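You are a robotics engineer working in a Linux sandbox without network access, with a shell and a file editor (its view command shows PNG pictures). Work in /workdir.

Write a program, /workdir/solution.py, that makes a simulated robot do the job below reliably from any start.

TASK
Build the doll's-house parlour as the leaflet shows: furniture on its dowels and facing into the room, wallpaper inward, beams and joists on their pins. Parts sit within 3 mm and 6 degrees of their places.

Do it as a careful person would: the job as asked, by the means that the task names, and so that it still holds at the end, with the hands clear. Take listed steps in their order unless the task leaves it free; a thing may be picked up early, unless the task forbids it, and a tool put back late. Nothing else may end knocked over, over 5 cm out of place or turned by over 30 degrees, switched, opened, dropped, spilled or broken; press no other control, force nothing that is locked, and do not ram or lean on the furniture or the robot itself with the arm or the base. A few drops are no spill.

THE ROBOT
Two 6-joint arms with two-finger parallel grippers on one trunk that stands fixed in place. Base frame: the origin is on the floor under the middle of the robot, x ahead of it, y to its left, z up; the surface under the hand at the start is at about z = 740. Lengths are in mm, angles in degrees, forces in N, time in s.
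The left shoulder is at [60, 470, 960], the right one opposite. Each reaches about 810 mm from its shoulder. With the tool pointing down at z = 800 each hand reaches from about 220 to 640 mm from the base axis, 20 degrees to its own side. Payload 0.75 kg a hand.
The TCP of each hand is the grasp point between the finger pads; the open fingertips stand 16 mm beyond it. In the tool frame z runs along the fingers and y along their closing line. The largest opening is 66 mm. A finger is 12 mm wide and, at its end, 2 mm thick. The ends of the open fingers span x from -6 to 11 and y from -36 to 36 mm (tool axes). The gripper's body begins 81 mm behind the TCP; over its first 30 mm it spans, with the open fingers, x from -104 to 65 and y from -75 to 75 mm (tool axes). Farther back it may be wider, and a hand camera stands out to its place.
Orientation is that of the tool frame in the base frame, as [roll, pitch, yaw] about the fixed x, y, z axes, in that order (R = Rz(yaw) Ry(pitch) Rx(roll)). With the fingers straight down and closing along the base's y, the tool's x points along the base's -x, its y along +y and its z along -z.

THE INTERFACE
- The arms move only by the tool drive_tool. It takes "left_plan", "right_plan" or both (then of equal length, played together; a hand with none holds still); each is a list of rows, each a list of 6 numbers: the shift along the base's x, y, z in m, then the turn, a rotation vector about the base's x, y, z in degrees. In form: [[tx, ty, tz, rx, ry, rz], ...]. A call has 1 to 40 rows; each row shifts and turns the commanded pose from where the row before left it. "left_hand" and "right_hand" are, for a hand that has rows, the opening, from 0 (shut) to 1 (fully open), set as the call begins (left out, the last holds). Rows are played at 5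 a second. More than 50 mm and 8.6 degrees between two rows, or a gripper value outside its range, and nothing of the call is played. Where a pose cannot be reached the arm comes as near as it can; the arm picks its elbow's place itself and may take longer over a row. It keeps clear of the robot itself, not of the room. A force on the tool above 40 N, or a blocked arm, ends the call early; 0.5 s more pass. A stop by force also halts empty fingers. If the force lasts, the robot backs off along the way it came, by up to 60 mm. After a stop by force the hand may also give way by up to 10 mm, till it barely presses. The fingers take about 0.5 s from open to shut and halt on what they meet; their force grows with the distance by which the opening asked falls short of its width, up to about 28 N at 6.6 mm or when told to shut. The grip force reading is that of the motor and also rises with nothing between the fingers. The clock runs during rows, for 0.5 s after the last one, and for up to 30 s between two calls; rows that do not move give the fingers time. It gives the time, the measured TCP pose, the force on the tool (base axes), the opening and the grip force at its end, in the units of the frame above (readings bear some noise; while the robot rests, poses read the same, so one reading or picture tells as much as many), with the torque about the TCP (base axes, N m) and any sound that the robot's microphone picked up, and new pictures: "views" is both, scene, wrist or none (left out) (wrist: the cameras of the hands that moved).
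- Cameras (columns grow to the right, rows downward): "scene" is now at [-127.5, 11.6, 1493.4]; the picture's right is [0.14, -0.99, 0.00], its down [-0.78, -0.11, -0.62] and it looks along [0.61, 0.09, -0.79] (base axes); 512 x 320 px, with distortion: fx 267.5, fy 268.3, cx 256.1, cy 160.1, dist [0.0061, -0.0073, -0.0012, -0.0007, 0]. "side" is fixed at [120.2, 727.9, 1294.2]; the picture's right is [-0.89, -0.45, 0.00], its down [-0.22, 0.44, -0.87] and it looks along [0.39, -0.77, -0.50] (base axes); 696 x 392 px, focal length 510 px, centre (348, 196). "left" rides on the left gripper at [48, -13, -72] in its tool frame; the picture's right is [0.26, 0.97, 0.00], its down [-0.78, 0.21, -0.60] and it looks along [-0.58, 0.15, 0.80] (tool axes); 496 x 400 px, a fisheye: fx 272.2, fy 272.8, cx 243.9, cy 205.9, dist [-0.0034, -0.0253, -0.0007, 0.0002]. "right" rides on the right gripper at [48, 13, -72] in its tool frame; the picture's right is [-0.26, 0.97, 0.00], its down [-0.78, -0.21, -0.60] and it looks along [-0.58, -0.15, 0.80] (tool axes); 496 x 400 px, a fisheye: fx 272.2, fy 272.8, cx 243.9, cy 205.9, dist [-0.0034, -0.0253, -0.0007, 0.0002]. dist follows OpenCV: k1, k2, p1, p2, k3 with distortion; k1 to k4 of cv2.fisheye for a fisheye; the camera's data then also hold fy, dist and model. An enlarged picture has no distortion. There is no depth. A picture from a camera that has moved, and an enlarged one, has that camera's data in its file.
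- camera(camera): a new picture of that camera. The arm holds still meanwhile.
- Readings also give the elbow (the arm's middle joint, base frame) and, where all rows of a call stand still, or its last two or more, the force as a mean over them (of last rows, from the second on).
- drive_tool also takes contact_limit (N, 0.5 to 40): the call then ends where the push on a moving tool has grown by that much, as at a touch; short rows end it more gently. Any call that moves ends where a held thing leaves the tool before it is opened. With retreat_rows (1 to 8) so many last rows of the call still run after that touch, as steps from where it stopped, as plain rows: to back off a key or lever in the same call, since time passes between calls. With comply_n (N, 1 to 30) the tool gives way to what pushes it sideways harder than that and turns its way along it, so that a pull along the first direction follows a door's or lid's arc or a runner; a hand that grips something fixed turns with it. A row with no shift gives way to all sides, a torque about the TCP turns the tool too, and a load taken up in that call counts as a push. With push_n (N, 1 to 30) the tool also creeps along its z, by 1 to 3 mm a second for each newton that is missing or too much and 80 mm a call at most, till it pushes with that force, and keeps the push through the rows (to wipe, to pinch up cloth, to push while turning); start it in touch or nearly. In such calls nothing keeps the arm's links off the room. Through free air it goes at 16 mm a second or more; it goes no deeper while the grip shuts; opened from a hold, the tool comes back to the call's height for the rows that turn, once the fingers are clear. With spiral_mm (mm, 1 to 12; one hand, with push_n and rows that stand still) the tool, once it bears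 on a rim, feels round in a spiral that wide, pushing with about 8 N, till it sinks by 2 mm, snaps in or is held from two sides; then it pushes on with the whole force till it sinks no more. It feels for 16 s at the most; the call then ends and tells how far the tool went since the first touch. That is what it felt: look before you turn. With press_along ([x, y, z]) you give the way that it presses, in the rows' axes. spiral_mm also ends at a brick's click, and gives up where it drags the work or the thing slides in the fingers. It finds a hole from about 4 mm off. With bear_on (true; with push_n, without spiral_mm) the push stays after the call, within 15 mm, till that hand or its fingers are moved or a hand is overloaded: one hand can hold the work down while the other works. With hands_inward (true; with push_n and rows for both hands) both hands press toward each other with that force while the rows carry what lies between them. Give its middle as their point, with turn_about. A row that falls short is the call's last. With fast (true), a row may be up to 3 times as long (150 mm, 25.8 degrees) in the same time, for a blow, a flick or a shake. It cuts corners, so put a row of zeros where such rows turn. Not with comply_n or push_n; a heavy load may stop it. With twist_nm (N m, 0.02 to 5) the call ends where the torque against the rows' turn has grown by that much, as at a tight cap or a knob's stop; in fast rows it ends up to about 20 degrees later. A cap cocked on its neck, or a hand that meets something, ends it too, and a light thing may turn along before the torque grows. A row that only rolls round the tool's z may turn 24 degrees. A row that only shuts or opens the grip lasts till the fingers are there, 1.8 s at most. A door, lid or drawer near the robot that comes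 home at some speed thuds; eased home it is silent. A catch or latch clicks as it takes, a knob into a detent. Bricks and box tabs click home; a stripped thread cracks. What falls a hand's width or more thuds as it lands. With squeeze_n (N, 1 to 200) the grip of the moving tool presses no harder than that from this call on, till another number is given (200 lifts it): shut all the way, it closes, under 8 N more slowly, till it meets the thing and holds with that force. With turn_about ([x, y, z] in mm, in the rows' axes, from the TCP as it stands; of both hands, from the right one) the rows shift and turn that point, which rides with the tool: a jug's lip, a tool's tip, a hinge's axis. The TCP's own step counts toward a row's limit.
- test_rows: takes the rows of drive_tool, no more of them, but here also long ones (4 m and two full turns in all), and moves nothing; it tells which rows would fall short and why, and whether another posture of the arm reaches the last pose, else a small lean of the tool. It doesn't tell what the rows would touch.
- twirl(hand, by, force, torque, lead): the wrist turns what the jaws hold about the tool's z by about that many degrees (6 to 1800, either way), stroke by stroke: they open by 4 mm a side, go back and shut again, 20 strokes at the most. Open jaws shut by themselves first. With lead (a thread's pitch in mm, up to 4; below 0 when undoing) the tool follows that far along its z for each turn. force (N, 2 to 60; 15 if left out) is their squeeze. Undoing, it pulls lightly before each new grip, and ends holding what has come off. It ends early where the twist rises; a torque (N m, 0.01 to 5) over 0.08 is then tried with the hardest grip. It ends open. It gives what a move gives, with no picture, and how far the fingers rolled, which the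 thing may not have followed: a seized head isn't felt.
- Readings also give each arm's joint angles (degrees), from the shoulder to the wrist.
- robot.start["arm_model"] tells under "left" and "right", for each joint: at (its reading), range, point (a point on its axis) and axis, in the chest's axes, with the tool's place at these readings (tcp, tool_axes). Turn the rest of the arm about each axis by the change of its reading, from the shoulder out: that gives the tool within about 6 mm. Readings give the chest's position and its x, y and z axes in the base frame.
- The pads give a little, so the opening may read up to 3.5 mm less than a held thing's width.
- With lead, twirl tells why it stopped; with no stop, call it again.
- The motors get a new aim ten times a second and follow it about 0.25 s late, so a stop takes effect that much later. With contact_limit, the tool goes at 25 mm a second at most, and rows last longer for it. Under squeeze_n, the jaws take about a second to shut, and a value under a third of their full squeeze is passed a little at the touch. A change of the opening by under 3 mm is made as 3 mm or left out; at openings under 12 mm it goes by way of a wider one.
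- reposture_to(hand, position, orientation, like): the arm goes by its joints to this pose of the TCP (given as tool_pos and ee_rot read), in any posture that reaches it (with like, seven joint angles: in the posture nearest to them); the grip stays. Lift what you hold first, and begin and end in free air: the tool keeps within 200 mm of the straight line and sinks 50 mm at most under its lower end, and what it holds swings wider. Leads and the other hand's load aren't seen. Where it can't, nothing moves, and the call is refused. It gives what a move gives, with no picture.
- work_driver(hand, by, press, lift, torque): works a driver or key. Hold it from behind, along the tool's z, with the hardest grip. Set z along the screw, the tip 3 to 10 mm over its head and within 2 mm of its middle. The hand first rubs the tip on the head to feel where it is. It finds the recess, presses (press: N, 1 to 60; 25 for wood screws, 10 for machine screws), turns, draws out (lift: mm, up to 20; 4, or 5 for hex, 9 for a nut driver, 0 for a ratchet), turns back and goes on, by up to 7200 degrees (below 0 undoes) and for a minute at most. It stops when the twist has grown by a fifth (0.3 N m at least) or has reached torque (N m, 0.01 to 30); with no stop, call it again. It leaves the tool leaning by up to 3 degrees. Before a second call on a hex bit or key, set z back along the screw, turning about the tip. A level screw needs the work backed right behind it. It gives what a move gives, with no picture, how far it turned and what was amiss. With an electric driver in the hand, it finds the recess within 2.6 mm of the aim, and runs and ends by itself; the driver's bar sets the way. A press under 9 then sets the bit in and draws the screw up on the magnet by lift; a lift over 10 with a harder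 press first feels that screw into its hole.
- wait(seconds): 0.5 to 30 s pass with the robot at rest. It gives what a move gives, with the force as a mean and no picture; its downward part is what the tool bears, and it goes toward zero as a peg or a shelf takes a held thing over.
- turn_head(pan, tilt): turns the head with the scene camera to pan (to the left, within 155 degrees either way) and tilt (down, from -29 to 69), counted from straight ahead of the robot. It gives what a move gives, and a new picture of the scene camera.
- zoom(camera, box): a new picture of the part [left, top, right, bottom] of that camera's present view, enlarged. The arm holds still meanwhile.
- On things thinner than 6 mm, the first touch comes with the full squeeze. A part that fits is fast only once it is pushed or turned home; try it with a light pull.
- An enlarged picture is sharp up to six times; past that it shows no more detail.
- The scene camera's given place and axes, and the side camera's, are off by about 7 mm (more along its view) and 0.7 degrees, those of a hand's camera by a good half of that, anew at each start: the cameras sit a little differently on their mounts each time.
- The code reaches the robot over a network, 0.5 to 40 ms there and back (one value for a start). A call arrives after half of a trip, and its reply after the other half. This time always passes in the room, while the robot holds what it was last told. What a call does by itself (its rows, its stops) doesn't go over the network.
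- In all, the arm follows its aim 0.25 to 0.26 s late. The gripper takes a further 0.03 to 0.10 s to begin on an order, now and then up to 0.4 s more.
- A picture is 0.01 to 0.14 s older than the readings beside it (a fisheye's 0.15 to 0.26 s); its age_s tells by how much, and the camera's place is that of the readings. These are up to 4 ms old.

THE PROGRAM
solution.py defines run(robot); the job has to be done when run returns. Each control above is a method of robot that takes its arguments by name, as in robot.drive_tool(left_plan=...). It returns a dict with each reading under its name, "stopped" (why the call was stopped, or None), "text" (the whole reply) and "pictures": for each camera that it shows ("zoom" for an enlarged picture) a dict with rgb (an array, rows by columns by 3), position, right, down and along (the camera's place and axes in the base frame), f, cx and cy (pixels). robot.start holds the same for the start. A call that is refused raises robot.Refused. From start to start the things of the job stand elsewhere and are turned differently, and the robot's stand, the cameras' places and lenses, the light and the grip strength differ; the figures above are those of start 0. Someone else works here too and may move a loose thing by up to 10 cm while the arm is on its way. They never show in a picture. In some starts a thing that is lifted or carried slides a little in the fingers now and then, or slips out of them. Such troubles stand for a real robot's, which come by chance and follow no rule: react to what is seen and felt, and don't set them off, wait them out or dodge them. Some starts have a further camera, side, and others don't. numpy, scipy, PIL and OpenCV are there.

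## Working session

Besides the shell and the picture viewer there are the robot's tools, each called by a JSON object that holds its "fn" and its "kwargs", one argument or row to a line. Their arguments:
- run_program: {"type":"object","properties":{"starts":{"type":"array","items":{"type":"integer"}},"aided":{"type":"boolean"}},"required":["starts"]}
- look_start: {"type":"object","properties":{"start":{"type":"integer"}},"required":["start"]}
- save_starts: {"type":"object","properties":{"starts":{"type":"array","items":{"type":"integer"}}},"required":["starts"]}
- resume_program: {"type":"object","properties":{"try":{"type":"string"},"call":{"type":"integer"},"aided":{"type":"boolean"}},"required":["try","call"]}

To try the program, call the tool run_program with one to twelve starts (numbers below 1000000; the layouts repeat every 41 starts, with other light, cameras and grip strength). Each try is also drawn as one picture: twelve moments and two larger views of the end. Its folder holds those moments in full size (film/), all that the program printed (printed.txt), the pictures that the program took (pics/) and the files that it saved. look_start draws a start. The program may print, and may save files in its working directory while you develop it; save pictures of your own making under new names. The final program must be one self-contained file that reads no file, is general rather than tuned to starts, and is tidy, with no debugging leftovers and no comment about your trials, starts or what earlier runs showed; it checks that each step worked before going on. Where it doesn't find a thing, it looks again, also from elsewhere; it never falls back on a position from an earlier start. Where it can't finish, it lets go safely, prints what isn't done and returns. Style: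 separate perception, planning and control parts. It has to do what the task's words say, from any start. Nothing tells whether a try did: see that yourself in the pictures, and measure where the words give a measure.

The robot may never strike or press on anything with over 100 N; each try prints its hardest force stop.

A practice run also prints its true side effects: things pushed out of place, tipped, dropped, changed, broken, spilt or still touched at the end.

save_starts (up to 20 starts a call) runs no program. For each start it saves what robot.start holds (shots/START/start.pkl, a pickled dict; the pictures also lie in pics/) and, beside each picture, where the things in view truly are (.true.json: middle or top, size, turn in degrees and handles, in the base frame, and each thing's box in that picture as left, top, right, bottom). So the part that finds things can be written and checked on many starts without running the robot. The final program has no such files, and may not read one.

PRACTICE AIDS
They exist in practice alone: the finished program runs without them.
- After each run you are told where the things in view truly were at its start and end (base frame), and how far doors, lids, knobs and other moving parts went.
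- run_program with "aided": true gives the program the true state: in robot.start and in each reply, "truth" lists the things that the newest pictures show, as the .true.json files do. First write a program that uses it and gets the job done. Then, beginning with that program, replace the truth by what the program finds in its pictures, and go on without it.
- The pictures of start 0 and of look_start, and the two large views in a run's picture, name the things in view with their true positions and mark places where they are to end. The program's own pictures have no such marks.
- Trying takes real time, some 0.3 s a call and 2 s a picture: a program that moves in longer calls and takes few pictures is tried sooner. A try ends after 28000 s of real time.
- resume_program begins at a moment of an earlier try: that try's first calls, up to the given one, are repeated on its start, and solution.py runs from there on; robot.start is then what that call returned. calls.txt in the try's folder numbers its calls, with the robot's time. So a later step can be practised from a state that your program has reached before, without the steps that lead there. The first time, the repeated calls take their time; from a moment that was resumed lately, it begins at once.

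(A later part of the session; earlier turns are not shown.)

View /workdir/v/m.png

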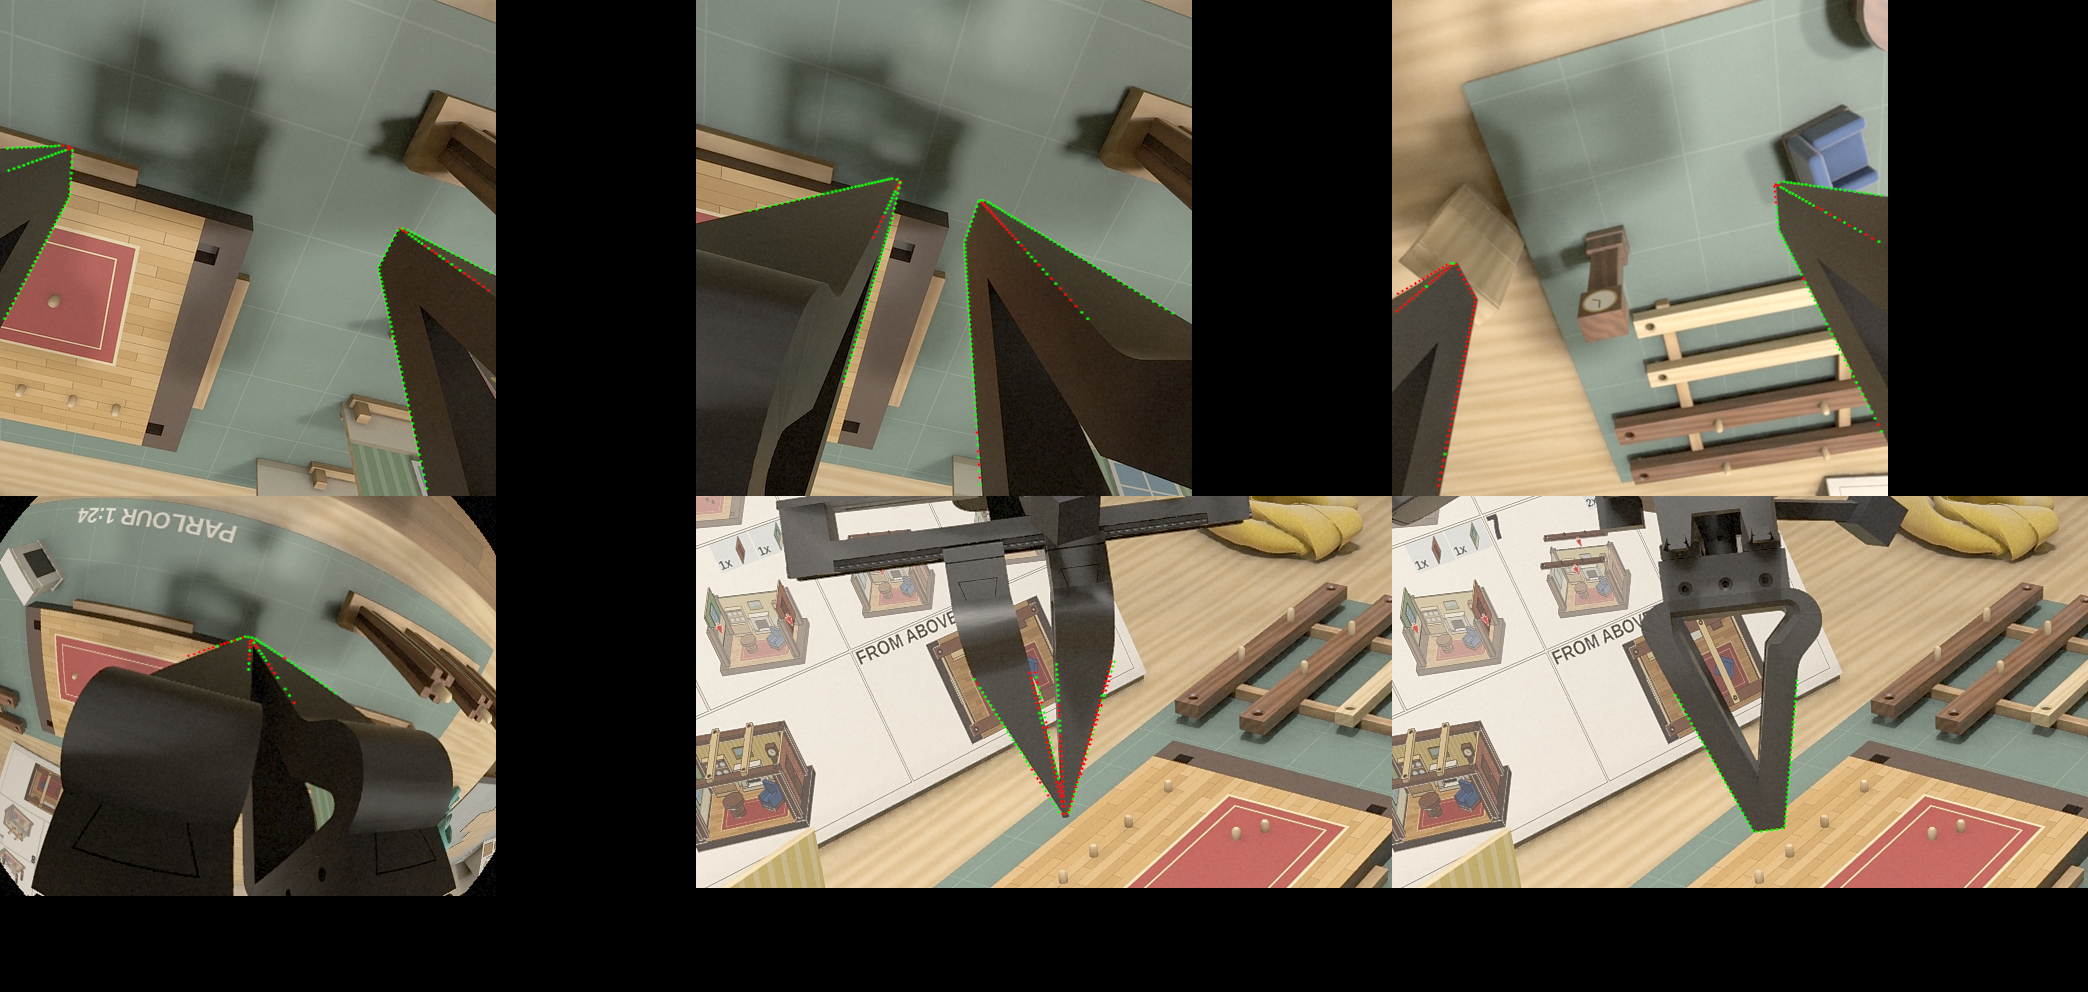

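```bash
cd /workdir; ls -la . src dev v | head -100; wc -l src/* dev/*.py
```

```text
.:
total 44
drwxr-xr-x  9 agent agent 4096 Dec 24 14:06 .
drwxr-xr-x 22 root  root  4096 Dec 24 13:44 ..
drwxr-xr-x  2 agent agent 4096 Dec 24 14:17 dev
drwxr-xr-x  2 agent agent 4096 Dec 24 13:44 pics
drwxr-xr-x  8 agent agent 4096 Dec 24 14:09 runs
drwxr-xr-x 32 agent agent 4096 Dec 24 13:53 shots
-rw-r--r--  1 agent agent 5507 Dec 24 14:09 solution.py
drwxr-xr-x  2 agent agent 4096 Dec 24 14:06 src
drwxr-xr-x  3 agent agent 4096 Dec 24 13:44 start0
drwxr-xr-x  2 agent agent 4096 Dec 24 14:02 v

dev:
total 96
drwxr-xr-x 2 agent agent  4096 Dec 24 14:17 .
drwxr-xr-x 9 agent agent  4096 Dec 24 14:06 ..
-rw-r--r-- 1 agent agent  2333 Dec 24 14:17 P.json
-rw-r--r-- 1 agent agent   871 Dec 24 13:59 a1.py
-rw-r--r-- 1 agent agent 14147 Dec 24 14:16 ba.pkl
-rw-r--r-- 1 agent agent  2825 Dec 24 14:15 ba.py
-rw-r--r-- 1 agent agent  3610 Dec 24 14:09 base.py
-rw-r--r-- 1 agent agent  1653 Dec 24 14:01 e2.py
-rw-r--r-- 1 agent agent  1431 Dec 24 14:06 e3.py
-rw-r--r-- 1 agent agent  1897 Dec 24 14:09 e4.py
-rw-r--r-- 1 agent agent   789 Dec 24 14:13 f1.py
-rw-r--r-- 1 agent agent  1384 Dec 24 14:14 f2.py
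-rw-r--r-- 1 agent agent  1347 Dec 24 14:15 f3.py
-rw-r--r-- 1 agent agent  3005 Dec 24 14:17 f4.py
-rw-r--r-- 1 agent agent   830 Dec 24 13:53 mont.py
-rw-r--r-- 1 agent agent 10840 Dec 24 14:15 pm.py
-rw-r--r-- 1 agent agent  1020 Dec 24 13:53 t2.py
-rw-r--r-- 1 agent agent   807 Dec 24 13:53 truth.py
-rw-r--r-- 1 agent agent  2046 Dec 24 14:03 util.py

src:
total 32
drwxr-xr-x 2 agent agent  4096 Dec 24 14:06 .
drwxr-xr-x 9 agent agent  4096 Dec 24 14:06 ..
-rw-r--r-- 1 agent agent  6019 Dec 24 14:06 00_head.py
-rw-r--r-- 1 agent agent 15756 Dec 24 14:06 20_vision.py

v:
total 3392
drwxr-xr-x 2 agent agent    4096 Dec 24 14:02 .
drwxr-xr-x 9 agent agent    4096 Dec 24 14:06 ..
-rw-r--r-- 1 agent agent 2319411 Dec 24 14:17 m.png
-rw-r--r-- 1 agent agent 1141805 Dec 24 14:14 m2.png
  172 src/00_head.py
  298 src/20_vision.py
   19 dev/a1.py
   56 dev/ba.py
   70 dev/base.py
   32 dev/e2.py
   32 dev/e3.py
   35 dev/e4.py
   17 dev/f1.py
   13 dev/f2.py
   25 dev/f3.py
   49 dev/f4.py
   14 dev/mont.py
  136 dev/pm.py
   19 dev/t2.py
   13 dev/truth.py
   40 dev/util.py
 1040 total
```

```bash
cd /workdir; cat src/00_head.py
```

```text
"""Build the doll's-house parlour with two arms.

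The file has four parts: geometry and models, perception, planning and control.
Lengths are in mm and angles in degrees; a pose is a 4 x 4 matrix.
"""
import itertools

import cv2
import numpy as np
from scipy.ndimage import gaussian_filter1d, maximum_filter1d
from scipy.spatial import ConvexHull
from scipy.spatial.transform import Rotation

# ======================================================================================
# Geometry
# ======================================================================================

X, Y, Z = np.eye(3)


def unit(v):
    v = np.asarray(v, float)
    return v / np.maximum(np.linalg.norm(v, axis=-1, keepdims=True), 1e-12)


def turn(vector):
    """Rotation matrix of a rotation vector in degrees."""
    return cv2.Rodrigues(np.radians(np.asarray(vector, float)))[0]


def turn_vector(matrix):
    return Rotation.from_matrix(matrix[:3, :3]).as_rotvec(degrees=True)


def pose(position=(0, 0, 0), rotation=None):
    T = np.eye(4)
    T[:3, 3] = position
    if rotation is not None:
        T[:3, :3] = rotation
    return T


def upright(x, y, z, yaw):
    return pose((x, y, z), turn(yaw * Z))


def inverse(T):
    return pose(-T[:3, :3].T @ T[:3, 3], T[:3, :3].T)


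def apply(T, points):
    return np.asarray(points, float) @ T[:3, :3].T + T[:3, 3]


def shifted(T, by):
    return pose(T[:3, 3] + by, T[:3, :3])


def motion(twist, pivot):
    """The rigid motion that turns by twist[3:] about pivot and shifts by twist[:3]."""
    R = turn(twist[3:])
    return pose(pivot + twist[:3] - R @ pivot, R)


def twist_of(M, pivot):
    return np.r_[apply(M, pivot) - pivot, turn_vector(M)]


def gap(A, B):
    """Shift and turn, in the outer frame, that lead from pose A to pose B."""
    return np.r_[B[:3, 3] - A[:3, 3], turn_vector(B[:3, :3] @ A[:3, :3].T)]


def blend(A, B, share):
    step = gap(A, B) * share
    return pose(A[:3, 3] + step[:3], turn(step[3:]) @ A[:3, :3])


def yaw_of(T):
    return np.degrees(np.arctan2(T[1, 0], T[0, 0]))


def lean_of(T):
    return np.degrees(np.arccos(np.clip(T[2, 2], -1, 1)))


def wrap(angle):
    return (angle + 180) % 360 - 180


class Solid:
    """A convex piece of one colour. Trust says how well its edges match the real thing."""

    def __init__(self, points, colour, trust=1.0):
        self.points, self.colour, self.trust = np.asarray(points, float), colour, trust


def box(xs, ys, zs, colour, trust=1.0):
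    return Solid(list(itertools.product(xs, ys, zs)), colour, trust)


def lathe(x, y, profile, colour, trust=1.0, sides=12):
    """A round piece about an upright axis; profile lists (radius, height)."""
    a = np.arange(sides) * 2 * np.pi / sides
    grow = 2 / (1 + np.cos(np.pi / sides))
    return Solid([(x + grow * r * np.cos(t), y + grow * r * np.sin(t), z)
                  for r, z in profile for t in a], colour, trust)


def moved(solid, T):
    return Solid(apply(T, solid.points), solid.colour, solid.trust)


class Shape:
    """Convex solids and printed lines, laid out for ray casting and edge sampling."""

    def __init__(self, solids, lines=()):
        self.solids, self.lines = solids, np.array(lines, float).reshape(-1, 2, 3)
        self.points = np.vstack([s.points for s in solids])
        planes, owner, edges, first = [], [], [], 0
        for index, solid in enumerate(solids):
            hull = ConvexHull(solid.points)
            alike = np.abs(hull.equations[:, None] - hull.equations).max(-1) < 1e-5
            kept, face = np.unique(alike.argmax(1), return_inverse=True)
            for a, neighbours in enumerate(hull.neighbors):
                for k, b in enumerate(neighbours):
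                    if face[a] < face[b]:
                        ends = np.delete(hull.simplices[a], k) + first
                        edges.append((*ends, face[a] + len(owner), face[b] + len(owner)))
            planes.append(hull.equations[kept])
            owner += [index] * len(kept)
            first += len(solid.points)
        self.planes, self.owner, self.edges = np.vstack(planes), np.array(owner), np.array(edges)
        normals = self.planes[:, :3]
        self.creased = (normals[self.edges[:, 2]] * normals[self.edges[:, 3]]).sum(1) < 0.6
        self.colours = np.array([solids[i].colour for i in owner], float)
        self.trust = np.array([solids[i].trust for i in owner])
        self.low, self.high = self.points.min(0), self.points.max(0)
        self.middle = (self.low + self.high) / 2
        self.radius = np.linalg.norm(self.points - self.middle, axis=1).max()

    def cast(self, origin, rays):
        """For rays from one origin: one over the distance to the first hit (0: none), and its face."""
        height = self.planes[:, :3] @ origin + self.planes[:, 3]
        height[np.abs(height) < 1e-6] = 1e-6
        outside = np.bincount(self.owner, height > 0) > 0
        front = np.flatnonzero(height > 0)
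        back = np.flatnonzero((height < 0) & outside[self.owner])
        if not len(front):
            return np.zeros(len(rays)), np.zeros(len(rays), int)
        slopes = (-self.planes[:, :3] / height[:, None]).astype(np.float32)
        rays = rays.T.astype(np.float32)
        entries = slopes[front] @ rays
        starts = np.flatnonzero(np.diff(self.owner[front], prepend=-1))
        enter = np.minimum.reduceat(entries, starts)
        leave = np.maximum.reduceat(slopes[back] @ rays,
                                    np.flatnonzero(np.diff(self.owner[back], prepend=-1)))
        enter[(enter <= leave) | (enter < 0)] = 0
        solid = np.flatnonzero(outside)[enter.argmax(0)]
        entries[self.owner[front][:, None] != solid] = np.inf
        return enter.max(0), front[entries.argmin(0)]


class Body:
    """A shape at a pose."""

    def __init__(self, name, shape, at=None):
        self.name, self.shape, self.pose = name, shape, np.eye(4) if at is None else at

    @property
    def middle(self):
        return apply(self.pose, self.shape.middle)
```

```bash
cd /workdir; cat src/20_vision.py
```

```text
# ======================================================================================
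# Perception: pictures, and fitting models to their edges
# ======================================================================================

class View:
    """One picture with its lens, and the camera's pose."""

    def __init__(self, picture):
        axes = np.array([picture["right"], picture["down"], picture["along"]], float).T
        u, _, v = np.linalg.svd(axes)
        self.read_pose = pose(picture["position"], u @ v)
        self.pose = self.read_pose.copy()
        self.focal = np.array([picture["f"], picture.get("fy", picture["f"])], float)
        self.centre = np.array([picture["cx"], picture["cy"]], float)
        self.lens = np.array(picture.get("dist", np.zeros(5)), float)
        self.fisheye = picture.get("model") == "fisheye"
        self.rgb = np.asarray(picture["rgb"], np.float32)
        self.size = np.array(self.rgb.shape[1::-1])

    def _bend(self, xy):
        """Lens distortion of ideal picture coordinates."""
        k, r2 = self.lens, (xy ** 2).sum(-1, keepdims=True)
        if self.fisheye:
            return xy * (1 + r2 * (k[0] + r2 * (k[1] + r2 * (k[2] + r2 * k[3]))))
        slant = k[[3, 2]]
        return (xy * (1 + r2 * (k[0] + r2 * (k[1] + r2 * k[4])))
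                + 2 * xy * (xy @ slant)[..., None] + r2 * slant)

    def project(self, points):
        """Pixels of points; those behind the camera come out far outside the picture."""
        p = (np.asarray(points, float) - self.pose[:3, 3]) @ self.pose[:3, :3]
        r = np.hypot(p[..., :1], p[..., 1:2]) + 1e-9
        angle = np.arctan2(r, p[..., 2:])
        limit = 1.3 if self.fisheye or not self.lens.any() else 0.95
        xy = p[..., :2] / r * (angle if self.fisheye else np.tan(np.minimum(angle, limit)))
        return np.where(angle < limit, self._bend(xy) * self.focal + self.centre, -1e4)

    def rays(self, pixels):
        seen = (np.asarray(pixels, float) - self.centre) / self.focal
        xy = seen.copy()
        for _ in range(8 if self.lens.any() else 0):
            xy += seen - self._bend(xy)
        if self.fisheye:
            angle = np.linalg.norm(xy, axis=-1, keepdims=True) + 1e-9
            local = np.concatenate([xy / angle * np.sin(angle), np.cos(angle)], -1)
        else:
            local = unit(np.concatenate([xy, np.ones_like(xy[..., :1])], -1))
        return local @ self.pose[:3, :3].T

    def inside(self, pixels, margin=4):
        ok = ((pixels > margin) & (pixels < self.size - 1 - margin)).all(-1)
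        if self.fisheye:
            ok &= np.linalg.norm((pixels - self.centre) / self.focal, axis=-1) < 0.98
        return ok

    def sample(self, pixels, image=None):
        pixels = pixels.astype(np.float32)
        return cv2.remap(self.rgb if image is None else image, pixels[..., 0], pixels[..., 1],
                         cv2.INTER_LINEAR, borderMode=cv2.BORDER_REPLICATE)


class Hits:
    """What rays from one point meet first among some bodies."""

    def __init__(self, bodies, origin, rays):
        count = len(rays)
        nearness, self.trust = np.zeros(count), np.ones(count)
        self.body, self.face = np.full(count, -1), np.full(count, -1)
        self.normal, self.albedo = np.zeros((count, 3)), np.full((count, 3), np.nan)
        for index, body in enumerate(bodies):
            shape, R = body.shape, body.pose[:3, :3]
            towards = body.middle - origin
            reach = towards @ towards - shape.radius ** 2
            chosen = np.flatnonzero(rays @ towards > np.sqrt(reach)) if reach > 0 else np.arange(count)
            if not len(chosen):
                continue
            near, face = shape.cast((origin - body.pose[:3, 3]) @ R, rays[chosen] @ R)
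            first = near > nearness[chosen]
            chosen, face = chosen[first], face[first]
            nearness[chosen], self.body[chosen], self.face[chosen] = near[first], index, face
            self.normal[chosen] = shape.planes[face, :3] @ R.T
            self.albedo[chosen], self.trust[chosen] = shape.colours[face], shape.trust[face]
        self.distance = 1 / np.maximum(nearness, 1e-6)
        self.colour = self.albedo * (0.7 + 0.3 * self.normal[:, 2:])


def tone(rgb):
    """Brightness and two hue values, in which exposure, colour cast and shade are offsets."""
    mix = np.array([[0.35, 0.45, 0.2], [1, -1, 0], [0.5, 0.5, -1]], np.float32)
    return np.log(np.maximum(rgb, 0) + 12) @ mix.T


class Outline:
    """Points on the visible edges of some bodies, with how each edge should look in a view."""

    def __init__(self, view, bodies, others=(), spacing=4.0, most=1200):
        self.view, eye = view, view.pose[:3, 3]
        found = [self._candidates(index, body, spacing) for index, body in enumerate(bodies)]
        points, tangents, owner, trust, is_line, source = (np.concatenate(c) for c in zip(*found))
        pixels = view.project(points)
        keep = np.flatnonzero(view.inside(pixels))
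        keep = keep[np.unique(np.linspace(0, len(keep) - 1, min(len(keep), 3 * most)).astype(int))]
        points, tangents, pixels, is_line = points[keep], tangents[keep], pixels[keep], is_line[keep]
        along = unit(view.project(points + 0.05 * tangents) - pixels)
        across = along[:, ::-1] * (1, -1)
        offsets = np.array([-2.6, -0.5, 0.5, 2.6])
        rays = view.rays(pixels + offsets[:, None, None] * across)
        hits = Hits(list(bodies) + list(others), eye, rays.reshape(-1, 3))
        colour, normal = hits.colour.reshape(4, -1, 3), hits.normal.reshape(4, -1, 3)
        distance = np.linalg.norm(points - eye, axis=1)
        nearest = hits.distance.reshape(4, -1)
        slack = 1 + 4 * distance / view.focal[0]
        own = (hits.body.reshape(4, -1) == owner[keep]) & (np.abs(nearest - distance) < 3 * slack)
        visible = own[1:3].any(0) & (nearest[1:3].min(0) > distance - 3 * slack)
        blocked = (hits.trust.reshape(4, -1) == 0).any(0)
        tones = tone(colour)
        step = tones[2] - tones[1]
        unknown = np.isnan(step).any(1)
        differs = (unknown | (np.abs(step).max(1) > 0.06) | ((normal[1] * normal[2]).sum(1) < 0.6)
                   | (np.abs(nearest[1] - nearest[2]) > 6 * slack))
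        change = np.nan_to_num(np.abs(tones[[0, 3]] - tones[[1, 2]])).max((0, 2))
        crowded = change > 0.08 + 0.25 * np.nan_to_num(np.abs(step).max(1))
        good = np.flatnonzero(visible & ~blocked & np.where(is_line, ~differs & ~crowded, differs))
        good = good[np.unique(np.linspace(0, len(good) - 1, min(len(good), most)).astype(int))]
        self.points, self.pixels, self.across = points[good], pixels[good], across[good]
        self.step, self.is_line, self.distance = step[good], is_line[good], distance[good]
        self.owner, self.source = owner[keep][good], source[keep][good]
        self.trust = trust[keep][good] * np.where(crowded[good], 0.35, 1)
        sheet = np.cross(rays[1], tangents)[good]
        self.gradient = sheet / ((sheet * (rays[2] - rays[1])[good]).sum(1) * self.distance + 1e-12)[:, None]

    def _candidates(self, index, body, spacing):
        shape, view = body.shape, self.view
        eye = apply(inverse(body.pose), view.pose[:3, 3])
        facing = shape.planes[:, :3] @ eye + shape.planes[:, 3] > 0
        a, b = facing[shape.edges[:, 2]], facing[shape.edges[:, 3]]
        trust = shape.trust[shape.edges[:, 2]]
        chosen = np.flatnonzero(((a != b) | (a & shape.creased)) & (trust > 0))
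        ends = np.vstack([shape.points[shape.edges[chosen, :2]], shape.lines])
        trust = np.r_[trust[chosen], np.full(len(shape.lines), 0.6)]
        name = np.r_[chosen, -1 - np.arange(len(shape.lines))]
        run = ends[:, 1] - ends[:, 0]
        sweep = np.arccos(np.clip((unit(ends[:, 0] - eye) * unit(ends[:, 1] - eye)).sum(1), -1, 1))
        count = np.floor(sweep * view.focal[0] / spacing + name * 0.618 % 1).astype(int)
        edge = np.repeat(np.arange(len(ends)), count)
        share = (np.arange(len(edge)) - np.repeat(np.cumsum(count) - count, count) + 0.5) / count[edge]
        return (apply(body.pose, ends[edge, 0] + share[:, None] * run[edge]),
                unit(run[edge]) @ body.pose[:3, :3].T, np.full(len(edge), index), trust[edge],
                name[edge] < 0, np.c_[name[edge], share])

    def __len__(self):
        return len(self.points)

    def search(self, reach):
        """Score, for each point, the places across its edge where the picture may show that edge."""
        self.offsets = np.arange(-reach - 3, reach + 3.1, 0.5)
        grid = self.pixels[:, None] + self.offsets[:, None] * self.across[:, None]
        along = self.across[:, None, ::-1] * (1, -1)
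        rgb = sum(self.view.sample(grid + k * along) for k in (-1.3, 0, 1.3)) / 3
        tones = tone(gaussian_filter1d(rgb, 1.0, axis=1))
        before, after = np.roll(tones, 4, 1), np.roll(tones, -4, 1)
        jump, expected = after - before, self.step[:, None]
        size = np.linalg.norm(jump * (1, 1.5, 1), axis=2)
        spread = (0.4, 0.1, 0.14) + 0.35 * np.abs(expected) + 0.06 * np.abs(expected[..., :1])
        misfit = np.nan_to_num((((jump - 0.85 * expected) / spread) ** 2).sum(2), nan=1.5)
        score = size ** 2 / (size ** 2 + 0.012) * np.exp(-0.35 * misfit)
        slope = np.linalg.norm(gaussian_filter1d(rgb, 1.3, axis=1, order=1), axis=2)
        if self.is_line.any():
            light = rgb[self.is_line].sum(2)
            slope[self.is_line] = -gaussian_filter1d(light - light.mean(1, keepdims=True), 2.6, axis=1,
                                                     order=2, truncate=6)
            ridge = np.maximum(tones - np.maximum(np.roll(tones, 6, 1), np.roll(tones, -6, 1)), 0)
            ridge = ridge[self.is_line, :, 0]
            score[self.is_line] = ridge ** 2 / (ridge ** 2 + 0.0015)
        left, right = np.roll(slope, 1, 1), np.roll(slope, -1, 1)
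        peak = (slope > left) & (slope >= right) & (np.abs(self.offsets) <= reach)
        self.score = np.where(peak & self.view.inside(grid, 1), score, 0)
        self.place = self.offsets + 0.25 * (left - right) / np.minimum(left + right - 2 * slope, -1e-6)
        return self

    def jacobian(self, pivot):
        """Pixels that each point moves across its edge per mm and per degree about pivot."""
        return np.c_[self.gradient, np.radians(np.cross(self.points - pivot, self.gradient))]

    def match(self, predicted, width):
        """For each point: where its edge lies, near the predicted offset, and how surely."""
        weight = self.score * np.exp(-0.5 * ((self.place - predicted[:, None]) / width) ** 2)
        weight = weight ** 2
        total = weight.sum(1)
        return (weight * self.place).sum(1) / (total + 1e-12), total / (total + 0.06)

    def support(self, predicted, width):
        """How well the picture backs each row of predicted offsets."""
        blurred = maximum_filter1d(self.score, 2 * int(width) + 1, axis=1)
        blurred = gaussian_filter1d(blurred, max(width, 0.8), axis=1)
        blurred[:, [0, -1]] = 0
        index = np.clip(np.rint((predicted - self.offsets[0]) * 2), 0, len(self.offsets) - 1).astype(int)
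        return blurred[np.arange(len(self)), index] @ self.trust


class Fit:
    """A rigid motion about a pivot that brings model edges onto picture edges."""

    def __init__(self, outlines, pivot, prior, offset, widths, start=None):
        self.twist = np.zeros(6) if start is None else start
        J = np.vstack([o.jacobian(pivot) for o in outlines])
        trust = np.concatenate([o.trust for o in outlines])
        cuts = np.cumsum([len(o) for o in outlines])[:-1]
        for width in widths:
            matches = [o.match(p, width) for o, p in zip(outlines, np.split(J @ self.twist, cuts))]
            place, sure = (np.concatenate(c) for c in zip(*matches))
            weight = sure * trust / (1.5 * width ** 2)
            self.information = J.T @ (J * weight[:, None])
            self.twist = np.linalg.solve(self.information + prior, J.T @ (weight * place) - prior @ offset)
        self.covariance = np.linalg.inv(self.information + prior)
        self.residual, self.sure = place - J @ self.twist, sure
        self.count = float(sure @ trust)
        self.share = self.count / max(trust.sum(), 1e-6)
        self.pivot, self.motion = pivot, motion(self.twist, pivot)


def align(outline_of, move, pivot, covariance, rounds=4):
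    """Fit edges, given the covariance of the motion about pivot that may be needed.

    outline_of(spacing) gives the present outlines and move(M) shifts the model by M.
    Returns the last Fit, or None where too little of the model is in view.
    """
    prior, total, fit = np.linalg.inv(covariance), np.eye(4), None
    doubt, random = covariance, np.random.default_rng(0)
    for _ in range(rounds):
        outlines = [o for o in outline_of() if len(o) >= 8]
        if not outlines:
            return None
        jacobians = [o.jacobian(pivot) for o in outlines]
        J = np.vstack(jacobians)
        spread = np.percentile(np.sqrt(((J @ doubt) * J).sum(1)), 80)
        reach = int(np.clip(2.6 * spread + 2, 4, 48))
        for o in outlines:
            o.search(reach)
        offset = twist_of(total, pivot)
        starts, width = [np.zeros(6)], max(spread, 1.0)
        if spread > 1.5:
            starts, width = _likely_twists(outlines, jacobians, doubt, spread, random), 1.5 + spread / 12
        fits = [Fit(outlines, pivot, prior, offset, np.geomspace(width * 1.3, 0.7, 6), s) for s in starts]
        fit = max(fits, key=lambda f: f.count - 0.5 * (offset + f.twist) @ prior @ (offset + f.twist))
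        move(fit.motion)
        total = fit.motion @ total
        travel = np.percentile(np.abs(J @ fit.twist), 90)
        if travel < 0.7 and spread < 3:
            break
        doubt = doubt * min(1.0, (0.5 + 0.2 * travel) / max(spread, 1e-6)) ** 2
    fit.total = total
    return fit


def _likely_twists(outlines, jacobians, covariance, spread, random):
    """Search the motions that the covariance allows; returns the few best that differ."""
    root, J = np.linalg.cholesky(covariance), np.vstack(jacobians)
    units = random.normal(size=(int(np.clip(250 * spread, 500, 4000)), 6)) * 1.15
    units[0] = 0
    best = units[:1]
    for share, width in ((0.3, 0.3), (0.12, 0.18), (0.05, 0.08), (0, 0.05)):
        twists = units @ root.T
        value = sum(o.support((twists @ j.T).astype(np.float32), max(1.0, width * spread * 2))
                    for o, j in zip(outlines, jacobians)) - (units ** 2).sum(1)
        best = units[np.argsort(-value)[:40]]
        units = np.vstack([best, np.repeat(best, 15, 0) + share * random.normal(size=(600, 6))])
    kept = []
    for twist in best @ root.T:
        if all(np.std(J @ (twist - other)) > 1.5 for other in kept):
            kept.append(twist)
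    return kept[:4]


def spread_of(shift, angle):
    """Covariance of a motion from the deviations of its shifts and turns."""
    return np.diag(np.r_[np.broadcast_to(shift, 3), np.broadcast_to(angle, 3)].astype(float) ** 2)


def locate_camera(view, landmarks, others, covariance):
    """Correct view.pose by bodies whose poses are known."""
    pivot = view.pose[:3, 3].copy()

    def move(M):
        view.pose = inverse(M) @ view.pose

    return align(lambda: [Outline(view, landmarks, others)], move, pivot, covariance)


def locate_body(views, body, others, covariance, pivot=None):
    """Correct body.pose by views whose poses are known."""
    def move(M):
        body.pose = M @ body.pose

    return align(lambda: [Outline(v, [body], others, 3.0, 500) for v in views], move,
                 body.middle if pivot is None else pivot, covariance)
```

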